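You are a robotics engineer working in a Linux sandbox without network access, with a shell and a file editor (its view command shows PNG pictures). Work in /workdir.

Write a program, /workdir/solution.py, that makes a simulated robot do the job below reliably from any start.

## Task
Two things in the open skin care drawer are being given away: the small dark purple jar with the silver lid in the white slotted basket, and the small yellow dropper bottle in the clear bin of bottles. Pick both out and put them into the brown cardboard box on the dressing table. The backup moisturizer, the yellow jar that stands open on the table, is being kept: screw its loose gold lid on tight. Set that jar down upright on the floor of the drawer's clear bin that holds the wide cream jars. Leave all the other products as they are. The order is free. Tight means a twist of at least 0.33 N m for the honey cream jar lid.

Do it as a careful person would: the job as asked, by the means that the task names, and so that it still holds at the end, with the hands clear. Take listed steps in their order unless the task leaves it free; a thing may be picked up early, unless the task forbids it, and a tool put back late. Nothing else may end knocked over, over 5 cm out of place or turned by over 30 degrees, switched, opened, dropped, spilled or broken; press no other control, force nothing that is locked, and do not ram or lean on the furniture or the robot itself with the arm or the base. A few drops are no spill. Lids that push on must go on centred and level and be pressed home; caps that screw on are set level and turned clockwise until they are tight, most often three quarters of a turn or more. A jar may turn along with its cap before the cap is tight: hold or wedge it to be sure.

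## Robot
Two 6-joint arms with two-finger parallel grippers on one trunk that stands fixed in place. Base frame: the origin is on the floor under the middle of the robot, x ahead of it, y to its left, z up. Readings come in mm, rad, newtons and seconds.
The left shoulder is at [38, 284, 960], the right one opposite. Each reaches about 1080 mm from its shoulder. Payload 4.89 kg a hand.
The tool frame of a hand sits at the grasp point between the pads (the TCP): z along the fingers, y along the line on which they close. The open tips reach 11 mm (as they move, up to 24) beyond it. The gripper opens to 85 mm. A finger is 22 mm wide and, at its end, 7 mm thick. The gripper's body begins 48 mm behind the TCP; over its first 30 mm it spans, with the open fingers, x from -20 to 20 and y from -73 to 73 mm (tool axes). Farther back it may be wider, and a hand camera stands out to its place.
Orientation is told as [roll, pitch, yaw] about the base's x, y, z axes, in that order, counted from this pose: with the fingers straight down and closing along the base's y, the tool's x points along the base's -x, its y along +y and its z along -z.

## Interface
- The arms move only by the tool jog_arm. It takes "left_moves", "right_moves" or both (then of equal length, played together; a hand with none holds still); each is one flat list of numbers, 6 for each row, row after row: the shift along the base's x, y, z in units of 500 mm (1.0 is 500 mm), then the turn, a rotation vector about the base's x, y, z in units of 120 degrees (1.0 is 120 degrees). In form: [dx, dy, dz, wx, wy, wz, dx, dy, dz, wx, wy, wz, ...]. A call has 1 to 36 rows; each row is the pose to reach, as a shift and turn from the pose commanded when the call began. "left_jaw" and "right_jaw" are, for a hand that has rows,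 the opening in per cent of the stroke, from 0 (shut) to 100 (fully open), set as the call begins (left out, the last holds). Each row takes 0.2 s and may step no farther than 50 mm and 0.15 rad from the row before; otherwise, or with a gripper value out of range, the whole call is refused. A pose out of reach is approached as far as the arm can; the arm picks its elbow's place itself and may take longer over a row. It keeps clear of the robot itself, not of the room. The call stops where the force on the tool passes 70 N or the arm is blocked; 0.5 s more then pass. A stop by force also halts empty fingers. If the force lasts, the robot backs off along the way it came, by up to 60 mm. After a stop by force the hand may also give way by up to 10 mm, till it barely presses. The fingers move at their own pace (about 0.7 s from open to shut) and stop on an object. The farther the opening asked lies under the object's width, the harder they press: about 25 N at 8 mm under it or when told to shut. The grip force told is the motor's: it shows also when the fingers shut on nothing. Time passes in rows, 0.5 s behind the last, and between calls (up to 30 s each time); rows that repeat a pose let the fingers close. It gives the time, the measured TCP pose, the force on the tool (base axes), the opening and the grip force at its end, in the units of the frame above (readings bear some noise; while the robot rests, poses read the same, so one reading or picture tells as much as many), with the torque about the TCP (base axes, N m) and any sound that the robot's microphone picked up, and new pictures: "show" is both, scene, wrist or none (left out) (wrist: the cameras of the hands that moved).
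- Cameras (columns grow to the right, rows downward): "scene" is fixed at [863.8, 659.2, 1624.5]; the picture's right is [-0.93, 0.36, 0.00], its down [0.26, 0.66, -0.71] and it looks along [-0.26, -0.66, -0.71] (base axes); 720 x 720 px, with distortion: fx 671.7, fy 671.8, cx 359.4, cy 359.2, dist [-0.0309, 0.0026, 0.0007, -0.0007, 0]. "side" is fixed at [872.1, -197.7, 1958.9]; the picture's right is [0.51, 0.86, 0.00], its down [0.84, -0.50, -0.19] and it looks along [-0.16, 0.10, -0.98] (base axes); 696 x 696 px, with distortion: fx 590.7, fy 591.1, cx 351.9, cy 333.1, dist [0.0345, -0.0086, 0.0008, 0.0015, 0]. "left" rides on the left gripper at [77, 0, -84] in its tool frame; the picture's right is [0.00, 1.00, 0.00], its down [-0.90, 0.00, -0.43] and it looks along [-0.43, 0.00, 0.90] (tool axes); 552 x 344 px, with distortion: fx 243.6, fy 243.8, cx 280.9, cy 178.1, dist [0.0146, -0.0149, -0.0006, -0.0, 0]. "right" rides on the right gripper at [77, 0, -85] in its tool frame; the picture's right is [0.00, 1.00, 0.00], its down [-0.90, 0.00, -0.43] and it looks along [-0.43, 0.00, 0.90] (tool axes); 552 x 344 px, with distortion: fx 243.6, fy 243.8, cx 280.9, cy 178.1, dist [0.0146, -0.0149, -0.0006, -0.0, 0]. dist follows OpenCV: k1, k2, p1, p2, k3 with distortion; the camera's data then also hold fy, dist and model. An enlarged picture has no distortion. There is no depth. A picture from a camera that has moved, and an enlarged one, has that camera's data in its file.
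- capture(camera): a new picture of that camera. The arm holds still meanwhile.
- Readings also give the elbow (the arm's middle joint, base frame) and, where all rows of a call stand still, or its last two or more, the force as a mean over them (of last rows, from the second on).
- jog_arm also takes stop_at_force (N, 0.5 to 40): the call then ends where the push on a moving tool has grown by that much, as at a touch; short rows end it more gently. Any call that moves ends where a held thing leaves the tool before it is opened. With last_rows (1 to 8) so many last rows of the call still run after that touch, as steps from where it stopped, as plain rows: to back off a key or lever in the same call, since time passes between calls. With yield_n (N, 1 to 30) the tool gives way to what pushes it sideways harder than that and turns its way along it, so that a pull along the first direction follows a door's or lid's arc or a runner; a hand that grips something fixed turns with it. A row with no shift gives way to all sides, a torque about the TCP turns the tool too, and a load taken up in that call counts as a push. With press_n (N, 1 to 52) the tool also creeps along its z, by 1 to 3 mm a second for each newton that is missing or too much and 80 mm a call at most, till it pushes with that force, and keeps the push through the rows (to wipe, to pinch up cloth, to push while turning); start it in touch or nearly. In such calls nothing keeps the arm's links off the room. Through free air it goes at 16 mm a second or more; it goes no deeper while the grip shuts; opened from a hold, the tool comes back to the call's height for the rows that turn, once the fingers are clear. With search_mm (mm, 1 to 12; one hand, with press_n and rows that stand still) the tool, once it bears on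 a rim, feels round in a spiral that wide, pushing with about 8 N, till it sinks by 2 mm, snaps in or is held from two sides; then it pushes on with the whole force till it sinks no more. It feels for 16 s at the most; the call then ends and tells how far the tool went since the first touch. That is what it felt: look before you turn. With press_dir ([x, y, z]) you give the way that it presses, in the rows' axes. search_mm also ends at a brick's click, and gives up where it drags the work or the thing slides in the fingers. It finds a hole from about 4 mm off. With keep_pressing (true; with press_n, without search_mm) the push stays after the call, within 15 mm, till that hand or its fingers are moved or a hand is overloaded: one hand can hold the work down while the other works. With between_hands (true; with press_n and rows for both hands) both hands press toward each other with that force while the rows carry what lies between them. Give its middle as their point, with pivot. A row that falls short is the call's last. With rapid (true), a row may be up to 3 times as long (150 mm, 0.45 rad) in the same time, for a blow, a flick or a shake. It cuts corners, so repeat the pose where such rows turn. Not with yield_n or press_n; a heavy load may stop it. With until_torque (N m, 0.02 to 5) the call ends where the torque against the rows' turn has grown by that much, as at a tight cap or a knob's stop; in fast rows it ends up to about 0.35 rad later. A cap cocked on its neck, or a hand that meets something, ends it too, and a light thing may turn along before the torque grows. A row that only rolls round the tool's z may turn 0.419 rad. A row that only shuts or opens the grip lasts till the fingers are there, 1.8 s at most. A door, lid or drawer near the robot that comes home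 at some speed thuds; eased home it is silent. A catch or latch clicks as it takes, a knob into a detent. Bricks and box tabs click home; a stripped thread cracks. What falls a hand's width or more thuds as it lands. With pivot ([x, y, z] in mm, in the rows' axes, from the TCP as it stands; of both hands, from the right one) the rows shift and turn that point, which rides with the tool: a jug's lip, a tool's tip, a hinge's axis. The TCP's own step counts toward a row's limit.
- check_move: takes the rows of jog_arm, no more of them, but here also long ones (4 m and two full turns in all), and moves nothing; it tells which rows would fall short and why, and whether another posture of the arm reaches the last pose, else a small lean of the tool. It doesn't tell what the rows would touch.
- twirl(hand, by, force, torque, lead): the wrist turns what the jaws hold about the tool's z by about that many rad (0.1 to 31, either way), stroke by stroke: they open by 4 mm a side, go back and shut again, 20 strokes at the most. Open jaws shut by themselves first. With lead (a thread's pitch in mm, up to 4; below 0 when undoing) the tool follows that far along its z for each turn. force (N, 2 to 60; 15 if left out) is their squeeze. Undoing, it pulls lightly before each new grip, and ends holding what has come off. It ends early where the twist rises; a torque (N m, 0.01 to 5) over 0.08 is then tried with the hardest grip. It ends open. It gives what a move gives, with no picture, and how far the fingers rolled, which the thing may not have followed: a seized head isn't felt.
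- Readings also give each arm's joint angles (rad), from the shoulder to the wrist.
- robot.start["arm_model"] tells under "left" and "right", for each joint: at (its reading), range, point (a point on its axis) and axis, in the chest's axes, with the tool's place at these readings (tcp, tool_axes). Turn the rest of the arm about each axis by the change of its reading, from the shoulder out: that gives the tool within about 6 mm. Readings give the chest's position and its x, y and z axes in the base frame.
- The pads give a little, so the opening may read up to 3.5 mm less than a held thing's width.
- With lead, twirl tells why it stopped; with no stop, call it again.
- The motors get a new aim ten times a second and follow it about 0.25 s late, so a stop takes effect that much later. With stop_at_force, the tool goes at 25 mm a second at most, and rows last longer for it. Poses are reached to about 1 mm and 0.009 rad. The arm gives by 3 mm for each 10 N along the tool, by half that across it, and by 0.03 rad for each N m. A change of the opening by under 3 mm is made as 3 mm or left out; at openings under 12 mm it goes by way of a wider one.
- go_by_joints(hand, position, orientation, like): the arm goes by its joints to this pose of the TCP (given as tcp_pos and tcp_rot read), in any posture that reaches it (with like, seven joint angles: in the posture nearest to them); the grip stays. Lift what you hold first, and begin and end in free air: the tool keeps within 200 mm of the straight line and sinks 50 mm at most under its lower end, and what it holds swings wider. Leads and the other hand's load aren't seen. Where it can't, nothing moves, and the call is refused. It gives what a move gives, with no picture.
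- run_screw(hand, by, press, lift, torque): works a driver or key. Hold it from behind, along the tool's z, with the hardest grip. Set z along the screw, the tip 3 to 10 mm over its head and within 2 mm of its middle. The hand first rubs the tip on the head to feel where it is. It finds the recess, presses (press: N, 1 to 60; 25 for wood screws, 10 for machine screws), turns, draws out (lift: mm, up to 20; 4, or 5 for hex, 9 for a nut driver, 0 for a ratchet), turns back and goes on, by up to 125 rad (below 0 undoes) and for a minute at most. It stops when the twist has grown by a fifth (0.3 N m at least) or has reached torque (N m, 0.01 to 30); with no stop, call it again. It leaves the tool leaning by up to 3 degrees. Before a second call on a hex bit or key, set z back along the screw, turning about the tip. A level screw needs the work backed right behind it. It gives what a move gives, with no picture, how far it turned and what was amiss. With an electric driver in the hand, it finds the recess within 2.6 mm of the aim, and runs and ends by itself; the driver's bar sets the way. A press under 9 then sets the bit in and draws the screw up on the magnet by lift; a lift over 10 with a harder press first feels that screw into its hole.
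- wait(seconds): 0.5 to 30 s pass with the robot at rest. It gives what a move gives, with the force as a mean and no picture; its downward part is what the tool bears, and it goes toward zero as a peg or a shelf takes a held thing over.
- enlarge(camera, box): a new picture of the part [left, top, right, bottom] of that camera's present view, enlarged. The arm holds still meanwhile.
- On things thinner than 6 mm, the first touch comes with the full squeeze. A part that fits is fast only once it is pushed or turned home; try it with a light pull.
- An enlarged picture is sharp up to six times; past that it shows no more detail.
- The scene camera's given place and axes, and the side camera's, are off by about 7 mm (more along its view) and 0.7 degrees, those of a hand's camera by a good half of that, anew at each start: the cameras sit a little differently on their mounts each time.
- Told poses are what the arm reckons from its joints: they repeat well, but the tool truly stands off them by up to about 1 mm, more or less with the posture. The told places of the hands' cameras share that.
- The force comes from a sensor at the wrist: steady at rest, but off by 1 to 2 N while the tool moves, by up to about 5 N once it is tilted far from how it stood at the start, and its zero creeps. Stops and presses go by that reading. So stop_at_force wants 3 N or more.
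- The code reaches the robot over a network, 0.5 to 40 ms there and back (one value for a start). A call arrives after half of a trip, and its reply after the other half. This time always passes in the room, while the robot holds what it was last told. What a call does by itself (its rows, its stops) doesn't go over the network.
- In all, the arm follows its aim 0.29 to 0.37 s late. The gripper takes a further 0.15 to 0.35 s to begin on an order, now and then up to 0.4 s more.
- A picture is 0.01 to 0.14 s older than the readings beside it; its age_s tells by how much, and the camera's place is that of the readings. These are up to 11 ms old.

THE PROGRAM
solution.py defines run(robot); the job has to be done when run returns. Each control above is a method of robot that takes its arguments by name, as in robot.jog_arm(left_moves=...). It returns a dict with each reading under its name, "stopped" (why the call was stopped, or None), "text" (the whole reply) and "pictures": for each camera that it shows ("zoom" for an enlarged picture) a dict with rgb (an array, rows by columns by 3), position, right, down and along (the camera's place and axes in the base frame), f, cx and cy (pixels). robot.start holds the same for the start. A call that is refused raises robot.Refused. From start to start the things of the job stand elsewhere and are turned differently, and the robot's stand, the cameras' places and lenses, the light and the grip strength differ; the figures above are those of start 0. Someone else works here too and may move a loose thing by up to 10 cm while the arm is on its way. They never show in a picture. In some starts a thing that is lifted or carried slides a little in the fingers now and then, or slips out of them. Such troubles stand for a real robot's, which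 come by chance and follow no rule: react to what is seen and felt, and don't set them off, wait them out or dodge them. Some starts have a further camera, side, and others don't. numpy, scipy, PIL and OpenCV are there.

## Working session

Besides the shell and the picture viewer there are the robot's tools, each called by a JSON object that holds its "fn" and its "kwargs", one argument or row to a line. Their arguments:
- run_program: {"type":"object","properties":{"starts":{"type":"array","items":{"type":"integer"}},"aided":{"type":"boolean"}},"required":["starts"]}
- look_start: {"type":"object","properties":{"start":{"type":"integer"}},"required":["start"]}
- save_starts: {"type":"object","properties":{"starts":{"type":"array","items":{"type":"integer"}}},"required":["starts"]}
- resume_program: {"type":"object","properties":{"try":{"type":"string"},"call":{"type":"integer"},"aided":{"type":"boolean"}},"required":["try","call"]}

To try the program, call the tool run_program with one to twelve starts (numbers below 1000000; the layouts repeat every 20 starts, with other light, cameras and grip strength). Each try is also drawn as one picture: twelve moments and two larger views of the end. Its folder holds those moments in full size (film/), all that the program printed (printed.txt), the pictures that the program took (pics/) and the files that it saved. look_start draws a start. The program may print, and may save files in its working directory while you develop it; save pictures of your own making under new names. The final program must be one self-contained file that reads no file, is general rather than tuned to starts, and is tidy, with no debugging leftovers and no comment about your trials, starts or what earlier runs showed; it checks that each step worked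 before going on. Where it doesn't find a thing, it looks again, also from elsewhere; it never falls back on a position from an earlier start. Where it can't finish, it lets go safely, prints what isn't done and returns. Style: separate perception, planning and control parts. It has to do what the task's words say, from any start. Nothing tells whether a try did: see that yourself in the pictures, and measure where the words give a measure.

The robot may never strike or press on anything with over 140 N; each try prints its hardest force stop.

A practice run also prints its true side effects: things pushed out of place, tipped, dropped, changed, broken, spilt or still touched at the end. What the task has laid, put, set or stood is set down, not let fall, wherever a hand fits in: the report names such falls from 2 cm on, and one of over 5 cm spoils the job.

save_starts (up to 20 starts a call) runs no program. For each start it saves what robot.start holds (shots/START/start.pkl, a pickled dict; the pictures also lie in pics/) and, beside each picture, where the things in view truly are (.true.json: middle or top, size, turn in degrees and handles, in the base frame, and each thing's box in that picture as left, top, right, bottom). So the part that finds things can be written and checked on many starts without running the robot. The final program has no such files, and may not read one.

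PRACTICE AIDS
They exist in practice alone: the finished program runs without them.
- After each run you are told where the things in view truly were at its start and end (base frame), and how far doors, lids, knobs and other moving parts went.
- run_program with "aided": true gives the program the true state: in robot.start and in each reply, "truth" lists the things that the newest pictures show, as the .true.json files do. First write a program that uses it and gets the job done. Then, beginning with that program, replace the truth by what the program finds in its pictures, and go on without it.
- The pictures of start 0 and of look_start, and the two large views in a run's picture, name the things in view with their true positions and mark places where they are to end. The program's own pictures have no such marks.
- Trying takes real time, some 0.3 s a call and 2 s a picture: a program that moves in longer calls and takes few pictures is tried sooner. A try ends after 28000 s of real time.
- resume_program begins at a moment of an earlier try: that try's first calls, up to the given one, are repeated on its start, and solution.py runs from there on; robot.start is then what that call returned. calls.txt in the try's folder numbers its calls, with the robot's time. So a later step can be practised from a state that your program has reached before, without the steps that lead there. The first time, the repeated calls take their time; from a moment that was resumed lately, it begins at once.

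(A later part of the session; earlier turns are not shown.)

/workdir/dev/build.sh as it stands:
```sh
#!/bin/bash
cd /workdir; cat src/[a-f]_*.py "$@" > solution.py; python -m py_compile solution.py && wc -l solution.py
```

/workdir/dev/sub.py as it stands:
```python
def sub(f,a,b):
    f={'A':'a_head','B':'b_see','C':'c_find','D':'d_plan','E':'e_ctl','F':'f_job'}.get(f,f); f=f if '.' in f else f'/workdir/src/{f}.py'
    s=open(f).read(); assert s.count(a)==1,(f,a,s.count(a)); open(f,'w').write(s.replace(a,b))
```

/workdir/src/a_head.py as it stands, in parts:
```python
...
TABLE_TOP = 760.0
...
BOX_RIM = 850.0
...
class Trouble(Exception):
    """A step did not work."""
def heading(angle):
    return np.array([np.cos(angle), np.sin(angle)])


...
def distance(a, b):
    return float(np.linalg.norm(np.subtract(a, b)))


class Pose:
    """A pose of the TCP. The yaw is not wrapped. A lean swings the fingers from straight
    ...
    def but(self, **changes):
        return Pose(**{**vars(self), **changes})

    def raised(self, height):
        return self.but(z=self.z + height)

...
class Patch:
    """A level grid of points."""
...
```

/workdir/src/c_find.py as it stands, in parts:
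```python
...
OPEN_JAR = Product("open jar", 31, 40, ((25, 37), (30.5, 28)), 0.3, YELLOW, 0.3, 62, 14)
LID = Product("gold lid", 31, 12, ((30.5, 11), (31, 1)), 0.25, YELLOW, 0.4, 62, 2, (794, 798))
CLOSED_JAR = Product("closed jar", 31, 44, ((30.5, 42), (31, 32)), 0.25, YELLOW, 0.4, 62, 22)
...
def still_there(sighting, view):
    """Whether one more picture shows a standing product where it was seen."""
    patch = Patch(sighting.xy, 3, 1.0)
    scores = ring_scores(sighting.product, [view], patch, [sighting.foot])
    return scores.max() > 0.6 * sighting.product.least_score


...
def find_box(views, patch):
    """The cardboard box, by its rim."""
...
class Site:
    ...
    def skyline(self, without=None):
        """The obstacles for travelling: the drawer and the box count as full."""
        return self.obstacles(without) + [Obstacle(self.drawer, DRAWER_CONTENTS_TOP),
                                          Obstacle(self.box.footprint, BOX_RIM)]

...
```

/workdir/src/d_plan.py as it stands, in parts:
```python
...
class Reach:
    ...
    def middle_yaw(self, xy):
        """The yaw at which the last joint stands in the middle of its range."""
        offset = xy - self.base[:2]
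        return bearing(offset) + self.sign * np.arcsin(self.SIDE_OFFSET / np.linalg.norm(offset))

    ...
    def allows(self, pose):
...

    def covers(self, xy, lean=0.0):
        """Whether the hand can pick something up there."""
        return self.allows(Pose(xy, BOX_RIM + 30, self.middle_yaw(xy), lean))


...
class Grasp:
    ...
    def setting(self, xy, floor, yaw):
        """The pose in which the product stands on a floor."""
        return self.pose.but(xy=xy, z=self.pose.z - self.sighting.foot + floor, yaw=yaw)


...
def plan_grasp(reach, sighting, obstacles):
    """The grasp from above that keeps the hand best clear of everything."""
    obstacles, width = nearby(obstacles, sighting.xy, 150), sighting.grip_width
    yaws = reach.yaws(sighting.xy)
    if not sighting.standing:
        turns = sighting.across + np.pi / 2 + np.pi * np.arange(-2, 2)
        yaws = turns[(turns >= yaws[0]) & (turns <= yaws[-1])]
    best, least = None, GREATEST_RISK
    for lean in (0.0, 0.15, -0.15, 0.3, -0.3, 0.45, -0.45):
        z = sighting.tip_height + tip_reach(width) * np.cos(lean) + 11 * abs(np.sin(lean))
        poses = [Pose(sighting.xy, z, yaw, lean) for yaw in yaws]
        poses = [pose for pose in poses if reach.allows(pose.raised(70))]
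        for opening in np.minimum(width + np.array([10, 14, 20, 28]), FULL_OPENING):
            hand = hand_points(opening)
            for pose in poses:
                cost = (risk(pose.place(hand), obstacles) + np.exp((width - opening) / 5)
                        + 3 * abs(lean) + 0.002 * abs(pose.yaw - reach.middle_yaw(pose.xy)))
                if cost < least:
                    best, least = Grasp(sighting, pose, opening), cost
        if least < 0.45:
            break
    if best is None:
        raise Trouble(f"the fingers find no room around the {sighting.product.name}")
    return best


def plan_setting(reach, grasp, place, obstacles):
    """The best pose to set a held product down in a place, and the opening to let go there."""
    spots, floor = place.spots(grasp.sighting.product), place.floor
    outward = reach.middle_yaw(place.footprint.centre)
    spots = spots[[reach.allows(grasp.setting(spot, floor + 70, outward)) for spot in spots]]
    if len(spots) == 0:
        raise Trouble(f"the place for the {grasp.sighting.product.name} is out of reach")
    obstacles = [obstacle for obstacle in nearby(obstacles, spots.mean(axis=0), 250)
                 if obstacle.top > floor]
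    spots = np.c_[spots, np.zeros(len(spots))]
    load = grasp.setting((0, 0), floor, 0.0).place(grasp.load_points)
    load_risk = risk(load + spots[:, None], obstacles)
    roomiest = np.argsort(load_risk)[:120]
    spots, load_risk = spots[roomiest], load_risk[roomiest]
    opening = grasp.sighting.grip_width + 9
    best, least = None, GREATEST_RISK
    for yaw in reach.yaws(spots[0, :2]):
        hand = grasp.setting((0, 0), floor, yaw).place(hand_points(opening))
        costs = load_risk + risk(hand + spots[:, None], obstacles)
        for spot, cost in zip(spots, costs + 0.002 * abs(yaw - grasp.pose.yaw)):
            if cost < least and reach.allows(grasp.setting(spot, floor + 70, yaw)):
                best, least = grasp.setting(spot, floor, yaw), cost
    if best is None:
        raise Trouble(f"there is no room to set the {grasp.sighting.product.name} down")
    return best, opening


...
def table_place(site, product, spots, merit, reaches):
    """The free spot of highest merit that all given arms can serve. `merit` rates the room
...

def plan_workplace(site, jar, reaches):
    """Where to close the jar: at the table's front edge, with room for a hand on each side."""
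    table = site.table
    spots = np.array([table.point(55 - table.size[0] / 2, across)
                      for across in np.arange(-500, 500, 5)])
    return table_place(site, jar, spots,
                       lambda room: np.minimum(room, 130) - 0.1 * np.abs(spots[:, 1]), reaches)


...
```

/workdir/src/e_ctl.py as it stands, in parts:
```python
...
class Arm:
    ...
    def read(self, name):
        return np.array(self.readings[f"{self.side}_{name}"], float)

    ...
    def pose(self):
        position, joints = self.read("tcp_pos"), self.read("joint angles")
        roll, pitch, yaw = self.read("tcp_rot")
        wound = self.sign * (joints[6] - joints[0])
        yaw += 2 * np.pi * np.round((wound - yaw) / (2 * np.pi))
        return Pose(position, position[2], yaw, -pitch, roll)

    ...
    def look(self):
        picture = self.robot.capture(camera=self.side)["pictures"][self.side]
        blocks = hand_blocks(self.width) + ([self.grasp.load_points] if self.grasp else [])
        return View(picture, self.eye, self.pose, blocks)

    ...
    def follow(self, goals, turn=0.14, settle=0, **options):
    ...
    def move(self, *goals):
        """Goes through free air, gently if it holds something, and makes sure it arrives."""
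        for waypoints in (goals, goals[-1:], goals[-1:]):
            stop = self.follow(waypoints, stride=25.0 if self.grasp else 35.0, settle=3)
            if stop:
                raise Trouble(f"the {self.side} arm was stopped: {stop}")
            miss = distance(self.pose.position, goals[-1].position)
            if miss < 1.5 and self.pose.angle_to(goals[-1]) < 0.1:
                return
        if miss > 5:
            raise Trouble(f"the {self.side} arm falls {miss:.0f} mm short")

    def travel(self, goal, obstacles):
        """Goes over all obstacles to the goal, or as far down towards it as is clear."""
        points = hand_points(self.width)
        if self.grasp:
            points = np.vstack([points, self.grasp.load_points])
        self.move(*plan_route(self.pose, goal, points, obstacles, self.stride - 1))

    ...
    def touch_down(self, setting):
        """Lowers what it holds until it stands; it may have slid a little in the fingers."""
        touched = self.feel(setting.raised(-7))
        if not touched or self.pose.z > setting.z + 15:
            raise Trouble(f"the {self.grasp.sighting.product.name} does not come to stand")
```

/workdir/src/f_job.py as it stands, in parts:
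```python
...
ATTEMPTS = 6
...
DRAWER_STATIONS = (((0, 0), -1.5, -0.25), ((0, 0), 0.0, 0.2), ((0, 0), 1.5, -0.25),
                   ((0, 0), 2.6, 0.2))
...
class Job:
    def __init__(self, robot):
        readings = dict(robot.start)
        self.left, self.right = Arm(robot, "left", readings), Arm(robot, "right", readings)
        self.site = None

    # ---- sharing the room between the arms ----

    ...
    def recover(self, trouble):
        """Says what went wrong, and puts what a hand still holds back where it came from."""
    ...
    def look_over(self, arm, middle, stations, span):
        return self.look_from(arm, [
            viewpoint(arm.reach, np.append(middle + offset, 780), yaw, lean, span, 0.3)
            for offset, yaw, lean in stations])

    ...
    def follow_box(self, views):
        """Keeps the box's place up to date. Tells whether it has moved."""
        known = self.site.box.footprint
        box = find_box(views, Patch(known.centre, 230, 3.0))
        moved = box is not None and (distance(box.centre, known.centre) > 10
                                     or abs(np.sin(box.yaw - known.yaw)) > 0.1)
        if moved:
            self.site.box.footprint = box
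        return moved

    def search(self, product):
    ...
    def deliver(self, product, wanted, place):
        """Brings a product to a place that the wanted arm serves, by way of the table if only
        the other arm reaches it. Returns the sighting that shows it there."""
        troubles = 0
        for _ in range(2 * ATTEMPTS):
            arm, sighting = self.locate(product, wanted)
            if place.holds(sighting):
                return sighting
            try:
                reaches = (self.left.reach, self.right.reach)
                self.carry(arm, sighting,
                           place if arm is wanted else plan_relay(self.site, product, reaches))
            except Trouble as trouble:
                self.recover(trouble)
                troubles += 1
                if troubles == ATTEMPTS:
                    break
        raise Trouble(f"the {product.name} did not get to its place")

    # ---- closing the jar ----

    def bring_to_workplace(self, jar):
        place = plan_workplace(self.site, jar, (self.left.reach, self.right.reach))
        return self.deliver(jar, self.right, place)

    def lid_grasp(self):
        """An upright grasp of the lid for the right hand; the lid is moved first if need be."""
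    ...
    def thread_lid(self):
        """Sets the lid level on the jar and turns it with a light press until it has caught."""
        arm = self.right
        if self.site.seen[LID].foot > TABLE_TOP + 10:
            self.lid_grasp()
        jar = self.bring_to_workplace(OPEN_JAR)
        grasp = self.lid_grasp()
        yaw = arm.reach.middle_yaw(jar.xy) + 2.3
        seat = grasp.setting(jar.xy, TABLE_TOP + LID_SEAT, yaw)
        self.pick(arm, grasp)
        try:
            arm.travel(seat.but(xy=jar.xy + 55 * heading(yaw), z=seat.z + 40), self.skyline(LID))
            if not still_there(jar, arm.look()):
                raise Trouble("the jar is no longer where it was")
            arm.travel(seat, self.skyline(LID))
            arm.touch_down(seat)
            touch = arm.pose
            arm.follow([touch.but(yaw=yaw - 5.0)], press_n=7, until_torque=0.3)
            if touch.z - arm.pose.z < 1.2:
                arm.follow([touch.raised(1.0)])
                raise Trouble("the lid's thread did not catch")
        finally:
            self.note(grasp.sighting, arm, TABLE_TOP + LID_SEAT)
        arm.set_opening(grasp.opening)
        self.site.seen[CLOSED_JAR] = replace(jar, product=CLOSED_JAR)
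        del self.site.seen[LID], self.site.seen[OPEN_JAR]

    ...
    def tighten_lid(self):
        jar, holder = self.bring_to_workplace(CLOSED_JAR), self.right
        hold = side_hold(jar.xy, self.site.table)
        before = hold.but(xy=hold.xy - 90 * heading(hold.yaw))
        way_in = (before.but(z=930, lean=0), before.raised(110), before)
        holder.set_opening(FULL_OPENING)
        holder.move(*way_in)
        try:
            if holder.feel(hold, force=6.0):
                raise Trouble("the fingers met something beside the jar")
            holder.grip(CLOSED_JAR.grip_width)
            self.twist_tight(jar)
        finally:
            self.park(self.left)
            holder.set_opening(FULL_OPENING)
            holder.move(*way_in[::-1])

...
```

{"fn": "run_program", "kwargs": {
  "starts": [0,9,32,33,34,40],
  "aided": true
}}

```text
start 0: the program ran to its end; ended at 393 s after 139 calls; force stops 0; side effects: none; picture: runs/019_start0/film.png
truly, at the start (base frame, mm): retinol cream jar middle [757.0, 129.0, 779.0], turned 0.0 degrees; give-away box middle [865.0, -458.0, 805.0], turned 97.0 degrees; glow oil bottle middle [817.0, 288.0, 757.0], turned -90.0 degrees; honey cream jar middle [925.0, -64.0, 780.0], turned -29.0 degrees; cream bin top [618.0, 285.0, 734.0], turned -90.0 degrees; neck cream jar lid middle [577.0, 210.0, 790.0], turned -90.0 degrees; rose lotion bottle cap middle [669.0, 196.0, 807.0], turned -90.0 degrees; neck cream jar middle [577.0, 210.0, 764.0], turned -90.0 degrees; vitamin serum bottle cap middle [721.0, 233.0, 802.0], turned -90.0 degrees; renewing serum bottle dropper middle [722.0, 198.0, 786.0], turned -90.0 degrees; cream spatula middle [650.0, 306.0, 780.0], turned -62.0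 degrees; lip care stick middle [587.0, 141.0, 750.0], turned -96.0 degrees; plumping cream jar lid middle [650.0, 306.0, 771.0], turned -90.0 degrees; lip shine stick middle [596.0, 157.0, 750.0], turned 92.0 degrees; lip shine stick cap middle [569.0, 156.0, 745.0], turned 92.0 degrees; rose lotion bottle middle [669.0, 196.0, 768.0], turned -90.0 degrees
truly, at the end (base frame, mm): retinol cream jar middle [866.0, -456.0, 785.0], turned -40.0 degrees; give-away box middle [865.0, -458.0, 805.0], turned 97.0 degrees; glow oil bottle middle [817.0, 288.0, 757.0], turned -90.0 degrees; honey cream jar middle [588.0, 322.0, 753.0], turned 147.0 degrees; cream bin top [618.0, 285.0, 734.0], turned -90.0 degrees; honey cream jar lid middle [588.0, 322.0, 771.0], turned -162.0 degrees; barrier cream jar lid middle [646.0, 365.0, 776.0], turned -90.0 degrees; cream spatula middle [650.0, 307.0, 780.0], turned -62.0 degrees; plumping cream jar lid middle [650.0, 307.0, 771.0], turned -90.0 degrees; neck cream jar lid middle [577.0, 210.0, 790.0], turned -90.0 degrees; barrier cream jar middle [646.0, 365.0, 757.0], turned -90.0 degrees; plumping cream jar middle [650.0, 307.0, 755.0], turned -90.0 degrees; cream bin middle [618.0, 285.0, 757.0], turned -90.0 degrees; neck cream jar middle [577.0, 210.0, 764.0], turned -90.0 degrees; rose lotion bottle cap middle [669.0, 196.0, 807.0], turned -90.0 degrees; vitamin serum bottle cap middle [721.0, 233.0, 802.0], turned -90.0 degrees
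truly, parts that move: skin care drawer slides from 0 (shut) to 445 (open) mm: 445 at the start, 445 to 445 on the way, 445 at the end
@ 118 pic 35 Trouble: the place for the yellow dropper bottle is out of reach.
@ 122 pic 37 Trouble: the place for the yellow dropper bottle is out of reach.
@ 126 pic 39 Trouble: the place for the yellow dropper bottle is out of reach.
@ 130 pic 41 Trouble: the place for the yellow dropper bottle is out of reach.
@ 134 pic 43 Trouble: the place for the yellow dropper bottle is out of reach.
@ 138 pic 45 Trouble: the place for the yellow dropper bottle is out of reach.
@ 138 pic 45 Trouble: the yellow dropper bottle did not get to its place.
Not done: putting the dropper bottle into the box.

start 9: the program ran to its end; ended at 444 s after 164 calls; force stops 0; side effects: none; picture: runs/019_start9/film.png
truly, at the start (base frame, mm): retinol cream jar middle [757.0, 179.0, 779.0], turned 0.0 degrees; give-away box middle [836.0, -410.0, 805.0], turned -39.0 degrees; glow oil bottle middle [817.0, 338.0, 757.0], turned -90.0 degrees; honey cream jar middle [851.0, 56.0, 780.0], turned 147.0 degrees; cream bin top [618.0, 335.0, 734.0], turned -90.0 degrees; rose lotion bottle cap middle [669.0, 246.0, 807.0], turned -90.0 degrees; neck cream jar lid middle [577.0, 260.0, 790.0], turned -90.0 degrees; vitamin serum bottle cap middle [721.0, 283.0, 802.0], turned -90.0 degrees; renewing serum bottle dropper middle [722.0, 247.0, 786.0], turned -90.0 degrees; essence bottle cap middle [765.0, 251.0, 809.0], turned -90.0 degrees; cream spatula middle [650.0, 356.0, 780.0], turned -62.0 degrees; day lotion bottle cap middle [781.0, 342.0, 813.0], turned -90.0 degrees; peptide serum bottle dropper middle [768.0,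 295.0, 783.0], turned -90.0 degrees; plumping cream jar lid middle [650.0, 356.0, 771.0], turned -90.0 degrees; neck cream jar middle [577.0, 260.0, 764.0], turned -90.0 degrees; rose lotion bottle middle [669.0, 246.0, 768.0], turned -90.0 degrees
truly, at the end (base frame, mm): retinol cream jar middle [818.0, -392.0, 785.0], turned -5.0 degrees; give-away box middle [836.0, -410.0, 805.0], turned -39.0 degrees; glow oil bottle middle [817.0, 338.0, 757.0], turned -90.0 degrees; honey cream jar middle [589.0, 373.0, 753.0], turned -66.0 degrees; cream bin top [618.0, 335.0, 734.0], turned -90.0 degrees; honey cream jar lid middle [589.0, 373.0, 771.0], turned -178.0 degrees; neck cream jar lid middle [577.0, 260.0, 790.0], turned -90.0 degrees; barrier cream jar lid middle [646.0, 415.0, 776.0], turned -90.0 degrees; cream spatula middle [650.0, 356.0, 780.0], turned -62.0 degrees; plumping cream jar lid middle [650.0, 356.0, 771.0], turned -90.0 degrees; barrier cream jar middle [646.0, 415.0, 757.0], turned -90.0 degrees; rose lotion bottle cap middle [669.0, 246.0, 807.0], turned -90.0 degrees; neck cream jar middle [577.0, 260.0, 764.0], turned -90.0 degrees; plumping cream jar middle [650.0, 356.0, 755.0], turned -90.0 degrees; cream bin middle [618.0, 335.0, 757.0], turned -90.0 degrees; vitamin serum bottle cap middle [721.0, 283.0, 802.0], turned -90.0 degrees
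truly, parts that move: skin care drawer slides from 0 (shut) to 445 (open) mm: 444.9 at the start, 444.9 to 444.9 on the way, 444.9 at the end
@ 37 pic 15 Trouble: the open jar slipped out of the fingers.
@ 143 pic 43 Trouble: the place for the yellow dropper bottle is out of reach.
@ 147 pic 45 Trouble: the place for the yellow dropper bottle is out of reach.
@ 151 pic 47 Trouble: the place for the yellow dropper bottle is out of reach.
@ 155 pic 49 Trouble: the place for the yellow dropper bottle is out of reach.
@ 159 pic 51 Trouble: the place for the yellow dropper bottle is out of reach.
@ 163 pic 53 Trouble: the place for the yellow dropper bottle is out of reach.
@ 163 pic 53 Trouble: the yellow dropper bottle did not get to its place.
Not done: putting the dropper bottle into the box.

start 32: the program ran to its end; ended at 440 s after 164 calls; force stops 0; side effects: none; picture: runs/019_start32/film.png
truly, at the start (base frame, mm): retinol cream jar middle [657.0, 229.0, 779.0], turned 0.0 degrees; give-away box middle [740.0, -225.0, 805.0], turned 176.0 degrees; glow oil bottle middle [717.0, 388.0, 757.0], turned -90.0 degrees; honey cream jar middle [685.0, 23.0, 780.0], turned -2.0 degrees; cream bin top [518.0, 385.0, 734.0], turned -90.0 degrees; rose lotion bottle cap middle [569.0, 296.0, 807.0], turned -90.0 degrees; renewing serum bottle dropper middle [622.0, 298.0, 786.0], turned -90.0 degrees; vitamin serum bottle cap middle [621.0, 333.0, 802.0], turned -90.0 degrees; essence bottle cap middle [665.0, 301.0, 809.0], turned -90.0 degrees; neck cream jar lid middle [477.0, 310.0, 790.0], turned -90.0 degrees; day lotion bottle cap middle [681.0, 392.0, 813.0], turned -90.0 degrees; peptide serum bottle dropper middle [668.0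, 345.0, 783.0], turned -90.0 degrees; retinol cream jar lid middle [657.0, 229.0, 794.0], turned 0.0 degrees; lip scrub jar lid middle [592.0, 247.0, 775.0], turned 111.0 degrees; rose lotion bottle middle [569.0, 296.0, 768.0], turned -90.0 degrees; cream spatula middle [550.0, 406.0, 780.0], turned -62.0 degrees
truly, at the end (base frame, mm): retinol cream jar middle [721.0, -224.0, 785.0], turned 1.0 degrees; give-away box middle [740.0, -225.0, 805.0], turned 176.0 degrees; glow oil bottle middle [797.0, -227.0, 787.0], turned -143.0 degrees; honey cream jar middle [489.0, 423.0, 753.0], turned 151.0 degrees; cream bin top [518.0, 385.0, 734.0], turned -90.0 degrees; rose lotion bottle cap middle [569.0, 296.0, 807.0], turned -90.0 degrees; cream spatula middle [550.0, 407.0, 780.0], turned -62.0 degrees; neck cream jar lid middle [477.0, 310.0, 790.0], turned -90.0 degrees; barrier cream jar lid middle [546.0, 465.0, 776.0], turned -90.0 degrees; plumping cream jar lid middle [550.0, 407.0, 771.0], turned -90.0 degrees; vitamin serum bottle cap middle [621.0, 333.0, 802.0], turned -90.0 degrees; day lotion bottle cap middle [681.0, 392.0, 813.0], turned -90.0 degrees; renewing serum bottle dropper middle [622.0, 298.0, 786.0], turned -90.0 degrees; barrier cream jar middle [546.0, 465.0, 757.0], turned -90.0 degrees; plumping cream jar middle [550.0, 407.0, 755.0], turned -90.0 degrees; neck cream jar middle [477.0, 310.0, 764.0], turned -90.0 degrees
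truly, parts that move: skin care drawer slides from 0 (shut) to 445 (open) mm: 445 at the start, 445 to 445 on the way, 445 at the end
@ 33 pic 15 Trouble: the open jar is no longer where it was.
The job is done.

start 33: the program ran to its end; ended at 404 s after 150 calls; force stops 0; side effects: none; picture: runs/019_start33/film.png
truly, at the start (base frame, mm): retinol cream jar middle [757.0, 179.0, 779.0], turned 0.0 degrees; give-away box middle [848.0, -548.0, 805.0], turned -50.0 degrees; glow oil bottle middle [817.0, 338.0, 757.0], turned -90.0 degrees; honey cream jar middle [783.0, 18.0, 780.0], turned 159.0 degrees; cream bin top [618.0, 335.0, 734.0], turned -90.0 degrees; neck cream jar lid middle [577.0, 260.0, 790.0], turned -90.0 degrees; rose lotion bottle cap middle [669.0, 246.0, 807.0], turned -90.0 degrees; neck cream jar middle [577.0, 260.0, 764.0], turned -90.0 degrees; cream spatula middle [650.0, 356.0, 780.0], turned -62.0 degrees; vitamin serum bottle cap middle [721.0, 283.0, 802.0], turned -90.0 degrees; renewing serum bottle dropper middle [722.0, 247.0, 786.0], turned -90.0 degrees; lip care stick middle [587.0, 191.0, 750.0], turned -96.0 degrees; lip shine stick cap middle [569.0, 206.0, 745.0], turned 92.0 degrees; plumping cream jar lid middle [650.0, 356.0, 771.0], turned -90.0 degrees; lip shine stick middle [596.0, 207.0, 750.0], turned 92.0 degrees; lip butter tube cap middle [563.0, 180.0, 743.0], turned 90.0 degrees
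truly, at the end (base frame, mm): retinol cream jar middle [830.0, -536.0, 785.0], turned 2.0 degrees; give-away box middle [848.0, -548.0, 805.0], turned -50.0 degrees; glow oil bottle middle [817.0, 338.0, 757.0], turned -90.0 degrees; honey cream jar middle [584.0, 370.0, 753.0], turned -30.0 degrees; cream bin top [618.0, 335.0, 734.0], turned -90.0 degrees; honey cream jar lid middle [584.0, 370.0, 771.0], turned -145.0 degrees; neck cream jar lid middle [577.0, 260.0, 790.0], turned -90.0 degrees; barrier cream jar lid middle [646.0, 415.0, 776.0], turned -90.0 degrees; cream spatula middle [650.0, 356.0, 780.0], turned -62.0 degrees; plumping cream jar lid middle [650.0, 356.0, 771.0], turned -90.0 degrees; barrier cream jar middle [646.0, 415.0, 757.0], turned -90.0 degrees; rose lotion bottle cap middle [669.0, 246.0, 807.0], turned -90.0 degrees; neck cream jar middle [577.0, 260.0, 764.0], turned -90.0 degrees; plumping cream jar middle [650.0, 356.0, 755.0], turned -90.0 degrees; cream bin middle [618.0, 335.0, 757.0], turned -90.0 degrees; vitamin serum bottle cap middle [721.0, 283.0, 802.0], turned -90.0 degrees
truly, parts that move: skin care drawer slides from 0 (shut) to 445 (open) mm: 445 at the start, 444.9 to 445 on the way, 444.9 at the end
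@ 129 pic 38 Trouble: the place for the yellow dropper bottle is out of reach.
@ 133 pic 40 Trouble: the place for the yellow dropper bottle is out of reach.
@ 137 pic 42 Trouble: the place for the yellow dropper bottle is out of reach.
@ 141 pic 44 Trouble: the place for the yellow dropper bottle is out of reach.
@ 145 pic 46 Trouble: the place for the yellow dropper bottle is out of reach.
@ 149 pic 48 Trouble: the place for the yellow dropper bottle is out of reach.
@ 149 pic 48 Trouble: the yellow dropper bottle did not get to its place.
Not done: putting the dropper bottle into the box.

start 34: the program ran to its end; ended at 412 s after 153 calls; force stops 0; side effects: none; picture: runs/019_start34/film.png
truly, at the start (base frame, mm): retinol cream jar middle [707.0, 179.0, 779.0], turned 0.0 degrees; give-away box middle [774.0, -466.0, 805.0], turned 115.0 degrees; glow oil bottle middle [767.0, 338.0, 757.0], turned -90.0 degrees; honey cream jar middle [888.0, -19.0, 780.0], turned -150.0 degrees; cream bin top [568.0, 335.0, 734.0], turned -90.0 degrees; rose lotion bottle cap middle [619.0, 246.0, 807.0], turned -90.0 degrees; neck cream jar lid middle [527.0, 260.0, 790.0], turned -90.0 degrees; renewing serum bottle dropper middle [672.0, 248.0, 786.0], turned -90.0 degrees; vitamin serum bottle cap middle [671.0, 283.0, 802.0], turned -90.0 degrees; neck cream jar middle [527.0, 260.0, 764.0], turned -90.0 degrees; lip scrub jar lid middle [642.0, 197.0, 775.0], turned 111.0 degrees; lip care stick middle [537.0, 191.0, 750.0], turned -96.0 degrees; lip shine stick middle [546.0, 207.0, 750.0], turned 92.0 degrees; long lip serum pen middle [559.0, 166.0, 753.0], turned -93.0 degrees; rose lotion bottle middle [619.0, 246.0, 768.0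], turned -90.0 degrees; essence bottle cap middle [715.0, 251.0, 809.0], turned -90.0 degrees
truly, at the end (base frame, mm): retinol cream jar middle [765.0, -443.0, 785.0], turned -29.0 degrees; give-away box middle [774.0, -466.0, 805.0], turned 115.0 degrees; glow oil bottle middle [767.0, 338.0, 757.0], turned -90.0 degrees; honey cream jar middle [537.0, 372.0, 753.0], turned 10.0 degrees; cream bin top [568.0, 335.0, 734.0], turned -90.0 degrees; honey cream jar lid middle [537.0, 372.0, 771.0], turned -147.0 degrees; barrier cream jar lid middle [596.0, 415.0, 776.0], turned -90.0 degrees; cream spatula middle [600.0, 357.0, 780.0], turned -62.0 degrees; neck cream jar lid middle [527.0, 260.0, 790.0], turned -90.0 degrees; plumping cream jar lid middle [600.0, 356.0, 771.0], turned -90.0 degrees; barrier cream jar middle [596.0, 415.0, 757.0], turned -90.0 degrees; rose lotion bottle cap middle [619.0, 246.0, 807.0], turned -90.0 degrees; plumping cream jar middle [600.0, 357.0, 755.0], turned -90.0 degrees; vitamin serum bottle cap middle [671.0, 283.0, 802.0], turned -90.0 degrees; cream bin middle [568.0, 335.0, 757.0], turned -90.0 degrees; neck cream jar middle [527.0, 260.0, 764.0], turned -90.0 degrees
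truly, parts that move: skin care drawer slides from 0 (shut) to 445 (open) mm: 445 at the start, 445 to 445 on the way, 445 at the end
@ 37 pic 15 Trouble: the open jar slipped out of the fingers.
@ 132 pic 40 Trouble: the place for the yellow dropper bottle is out of reach.
@ 136 pic 42 Trouble: the place for the yellow dropper bottle is out of reach.
@ 140 pic 44 Trouble: the place for the yellow dropper bottle is out of reach.
@ 144 pic 46 Trouble: the place for the yellow dropper bottle is out of reach.
@ 148 pic 48 Trouble: the place for the yellow dropper bottle is out of reach.
@ 152 pic 50 Trouble: the place for the yellow dropper bottle is out of reach.
@ 152 pic 50 Trouble: the yellow dropper bottle did not get to its place.
Not done: putting the dropper bottle into the box.

start 40: the program ran to its end; ended at 393 s after 143 calls; force stops 0; side effects: none; picture: runs/019_start40/film.png
truly, at the start (base frame, mm): retinol cream jar middle [757.0, 129.0, 779.0], turned 0.0 degrees; give-away box middle [865.0, -458.0, 805.0], turned 96.0 degrees; glow oil bottle middle [817.0, 288.0, 757.0], turned -90.0 degrees; honey cream jar middle [925.0, -64.0, 780.0], turned -29.0 degrees; cream bin top [618.0, 285.0, 734.0], turned -90.0 degrees; rose lotion bottle cap middle [669.0, 196.0, 807.0], turned -90.0 degrees; neck cream jar lid middle [577.0, 210.0, 790.0], turned -90.0 degrees; renewing serum bottle dropper middle [722.0, 197.0, 786.0], turned -90.0 degrees; vitamin serum bottle cap middle [721.0, 233.0, 802.0], turned -90.0 degrees; neck cream jar middle [577.0, 210.0, 764.0], turned -90.0 degrees; essence bottle cap middle [765.0, 201.0, 809.0], turned -90.0 degrees; cream spatula middle [650.0, 306.0, 780.0], turned -62.0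 degrees; lip scrub jar lid middle [692.0, 147.0, 775.0], turned 111.0 degrees; rose lotion bottle middle [669.0, 196.0, 768.0], turned -90.0 degrees; plumping cream jar lid middle [650.0, 306.0, 771.0], turned -90.0 degrees; day lotion bottle cap middle [781.0, 292.0, 813.0], turned -90.0 degrees
truly, at the end (base frame, mm): retinol cream jar middle [865.0, -438.0, 785.0], turned -42.0 degrees; give-away box middle [865.0, -458.0, 805.0], turned 96.0 degrees; glow oil bottle middle [817.0, 288.0, 757.0], turned -90.0 degrees; honey cream jar middle [585.0, 319.0, 753.0], turned 156.0 degrees; cream bin top [618.0, 285.0, 734.0], turned -90.0 degrees; honey cream jar lid middle [585.0, 319.0, 771.0], turned 139.0 degrees; barrier cream jar lid middle [646.0, 365.0, 776.0], turned -90.0 degrees; cream spatula middle [650.0, 306.0, 780.0], turned -62.0 degrees; plumping cream jar lid middle [650.0, 306.0, 771.0], turned -90.0 degrees; neck cream jar lid middle [577.0, 210.0, 790.0], turned -90.0 degrees; barrier cream jar middle [646.0, 365.0, 757.0], turned -90.0 degrees; plumping cream jar middle [650.0, 306.0, 755.0], turned -90.0 degrees; cream bin middle [618.0, 285.0, 757.0], turned -90.0 degrees; neck cream jar middle [577.0, 210.0, 764.0], turned -90.0 degrees; rose lotion bottle cap middle [669.0, 196.0, 807.0], turned -90.0 degrees; vitamin serum bottle cap middle [721.0, 233.0, 802.0], turned -90.0 degrees
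truly, parts that move: skin care drawer slides from 0 (shut) to 445 (open) mm: 445 at the start, 445 to 445 on the way, 445 at the end
@ 122 pic 35 Trouble: the place for the yellow dropper bottle is out of reach.
@ 126 pic 37 Trouble: the place for the yellow dropper bottle is out of reach.
@ 130 pic 39 Trouble: the place for the yellow dropper bottle is out of reach.
@ 134 pic 41 Trouble: the place for the yellow dropper bottle is out of reach.
@ 138 pic 43 Trouble: the place for the yellow dropper bottle is out of reach.
@ 142 pic 45 Trouble: the place for the yellow dropper bottle is out of reach.
@ 142 pic 45 Trouble: the yellow dropper bottle did not get to its place.
Not done: putting the dropper bottle into the box.
```

```bash
cd /workdir && python - <<'E'
exec(open('dev/sub.py').read())
sub('E','self.follow(waypoints, stride=25.0 if self.grasp else 35.0, settle=3)','self.follow(waypoints, settle=2)')
sub('F','''        self.site = None

''','''        self.site = self.workplace = None

''')
sub('F','''    def bring_to_workplace(self, jar):
        place = plan_workplace(self.site, jar, (self.left.reach, self.right.reach))
        return self.deliver(jar, self.right, place)

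''','')
sub('F','''        jar = self.bring_to_workplace(OPEN_JAR)
''','''        self.workplace = plan_workplace(self.site, (self.left.reach, self.right.reach))
        jar = self.deliver(OPEN_JAR, self.right, self.workplace)
''')
sub('F','''        jar, holder = self.bring_to_workplace(CLOSED_JAR), self.right
''','''        jar, holder = self.deliver(CLOSED_JAR, self.right, self.workplace), self.right
''')
sub('D','def plan_workplace(site, jar, reaches):','def plan_workplace(site, reaches):')
sub('D','table_place(site, jar, spots,','table_place(site, OPEN_JAR, spots,')
sub('F','''            arm.travel(seat.but(xy=jar.xy + 55 * heading(yaw), z=seat.z + 40), self.skyline(LID))
            if not still_there(jar, arm.look()):
                raise Trouble("the jar is no longer where it was")
            arm.travel(seat, self.skyline(LID))
            arm.touch_down(seat)
            touch = arm.pose
            arm.follow([touch.but(yaw=yaw - 5.0)], press_n=7, until_torque=0.3)
            if touch.z - arm.pose.z < 1.2:
                arm.follow([touch.raised(1.0)])
                raise Trouble("the lid's thread did not catch")
''','''            arm.travel(seat, self.skyline(LID))
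            arm.touch_down(seat)
            touch = arm.pose.z
            if touch > seat.z + 2:
                arm.follow([arm.pose], settle=2, press_n=8, search_mm=5)
            arm.follow([arm.pose.but(yaw=yaw - 5.0)], press_n=7, until_torque=0.3)
            if arm.pose.z > max(seat.z + 2, touch - 1.5):
                raise Trouble("the lid did not go down onto its thread")
''')
sub('F','''                self.recover(trouble)
                troubles += 1
                if troubles == ATTEMPTS:
                    break
''','''                self.recover(trouble)
                troubles += 1
                if troubles == ATTEMPTS:
                    break
                if place is self.site.box:
                    self.follow_box(self.look_over(self.right, place.footprint.centre,
                                                   DRAWER_STATIONS[:3], 380))
''')
sub('F','''        """Keeps the box's place up to date. Tells whether it has moved."""
        known = self.site.box.footprint
        box = find_box(views, Patch(known.centre, 230, 3.0))
        moved = box is not None and (distance(box.centre, known.centre) > 10
                                     or abs(np.sin(box.yaw - known.yaw)) > 0.1)
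        if moved:
            self.site.box.footprint = box
        return moved
''','''        """Keeps the box's place up to date."""
        box = self.site.box
        box.footprint = find_box(views, Patch(box.footprint.centre, 230, 3.0)) or box.footprint
''')
sub('D','''    def covers(self, xy, lean=0.0):
        """Whether the hand can pick something up there."""
        return self.allows(Pose(xy, BOX_RIM + 30, self.middle_yaw(xy), lean))
''','''    def serves(self, pose):
        """Whether the hand can also rise straight up from a pose, to above the box's rim."""
        return self.allows(pose.but(z=BOX_RIM + 75))

    def covers(self, xy, lean=0.0):
        return self.serves(Pose(xy, TABLE_TOP, self.middle_yaw(xy), lean))
''')
sub('D','if reach.allows(pose.raised(70))]','if reach.serves(pose)]')
sub('D','''    outward = reach.middle_yaw(place.footprint.centre)
    spots = spots[[reach.allows(grasp.setting(spot, floor + 70, outward)) for spot in spots]]
''','''    spots = spots[[reach.covers(spot, abs(grasp.pose.lean)) for spot in spots]]
''')
sub('D','reach.allows(grasp.setting(spot, floor + 70, yaw))','reach.serves(grasp.setting(spot, floor, yaw))')
print('ok')
E
dev/build.sh dev/tail.py; grep -n "stride" src/e_ctl.py
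```

```text
ok
1459 solution.py
34:    def stride(self):
61:            path += map(self.reach.within, path[-1].steps_to(goal, self.stride, turn))
86:        self.move(*plan_route(self.pose, goal, points, obstacles, self.stride - 1))
```

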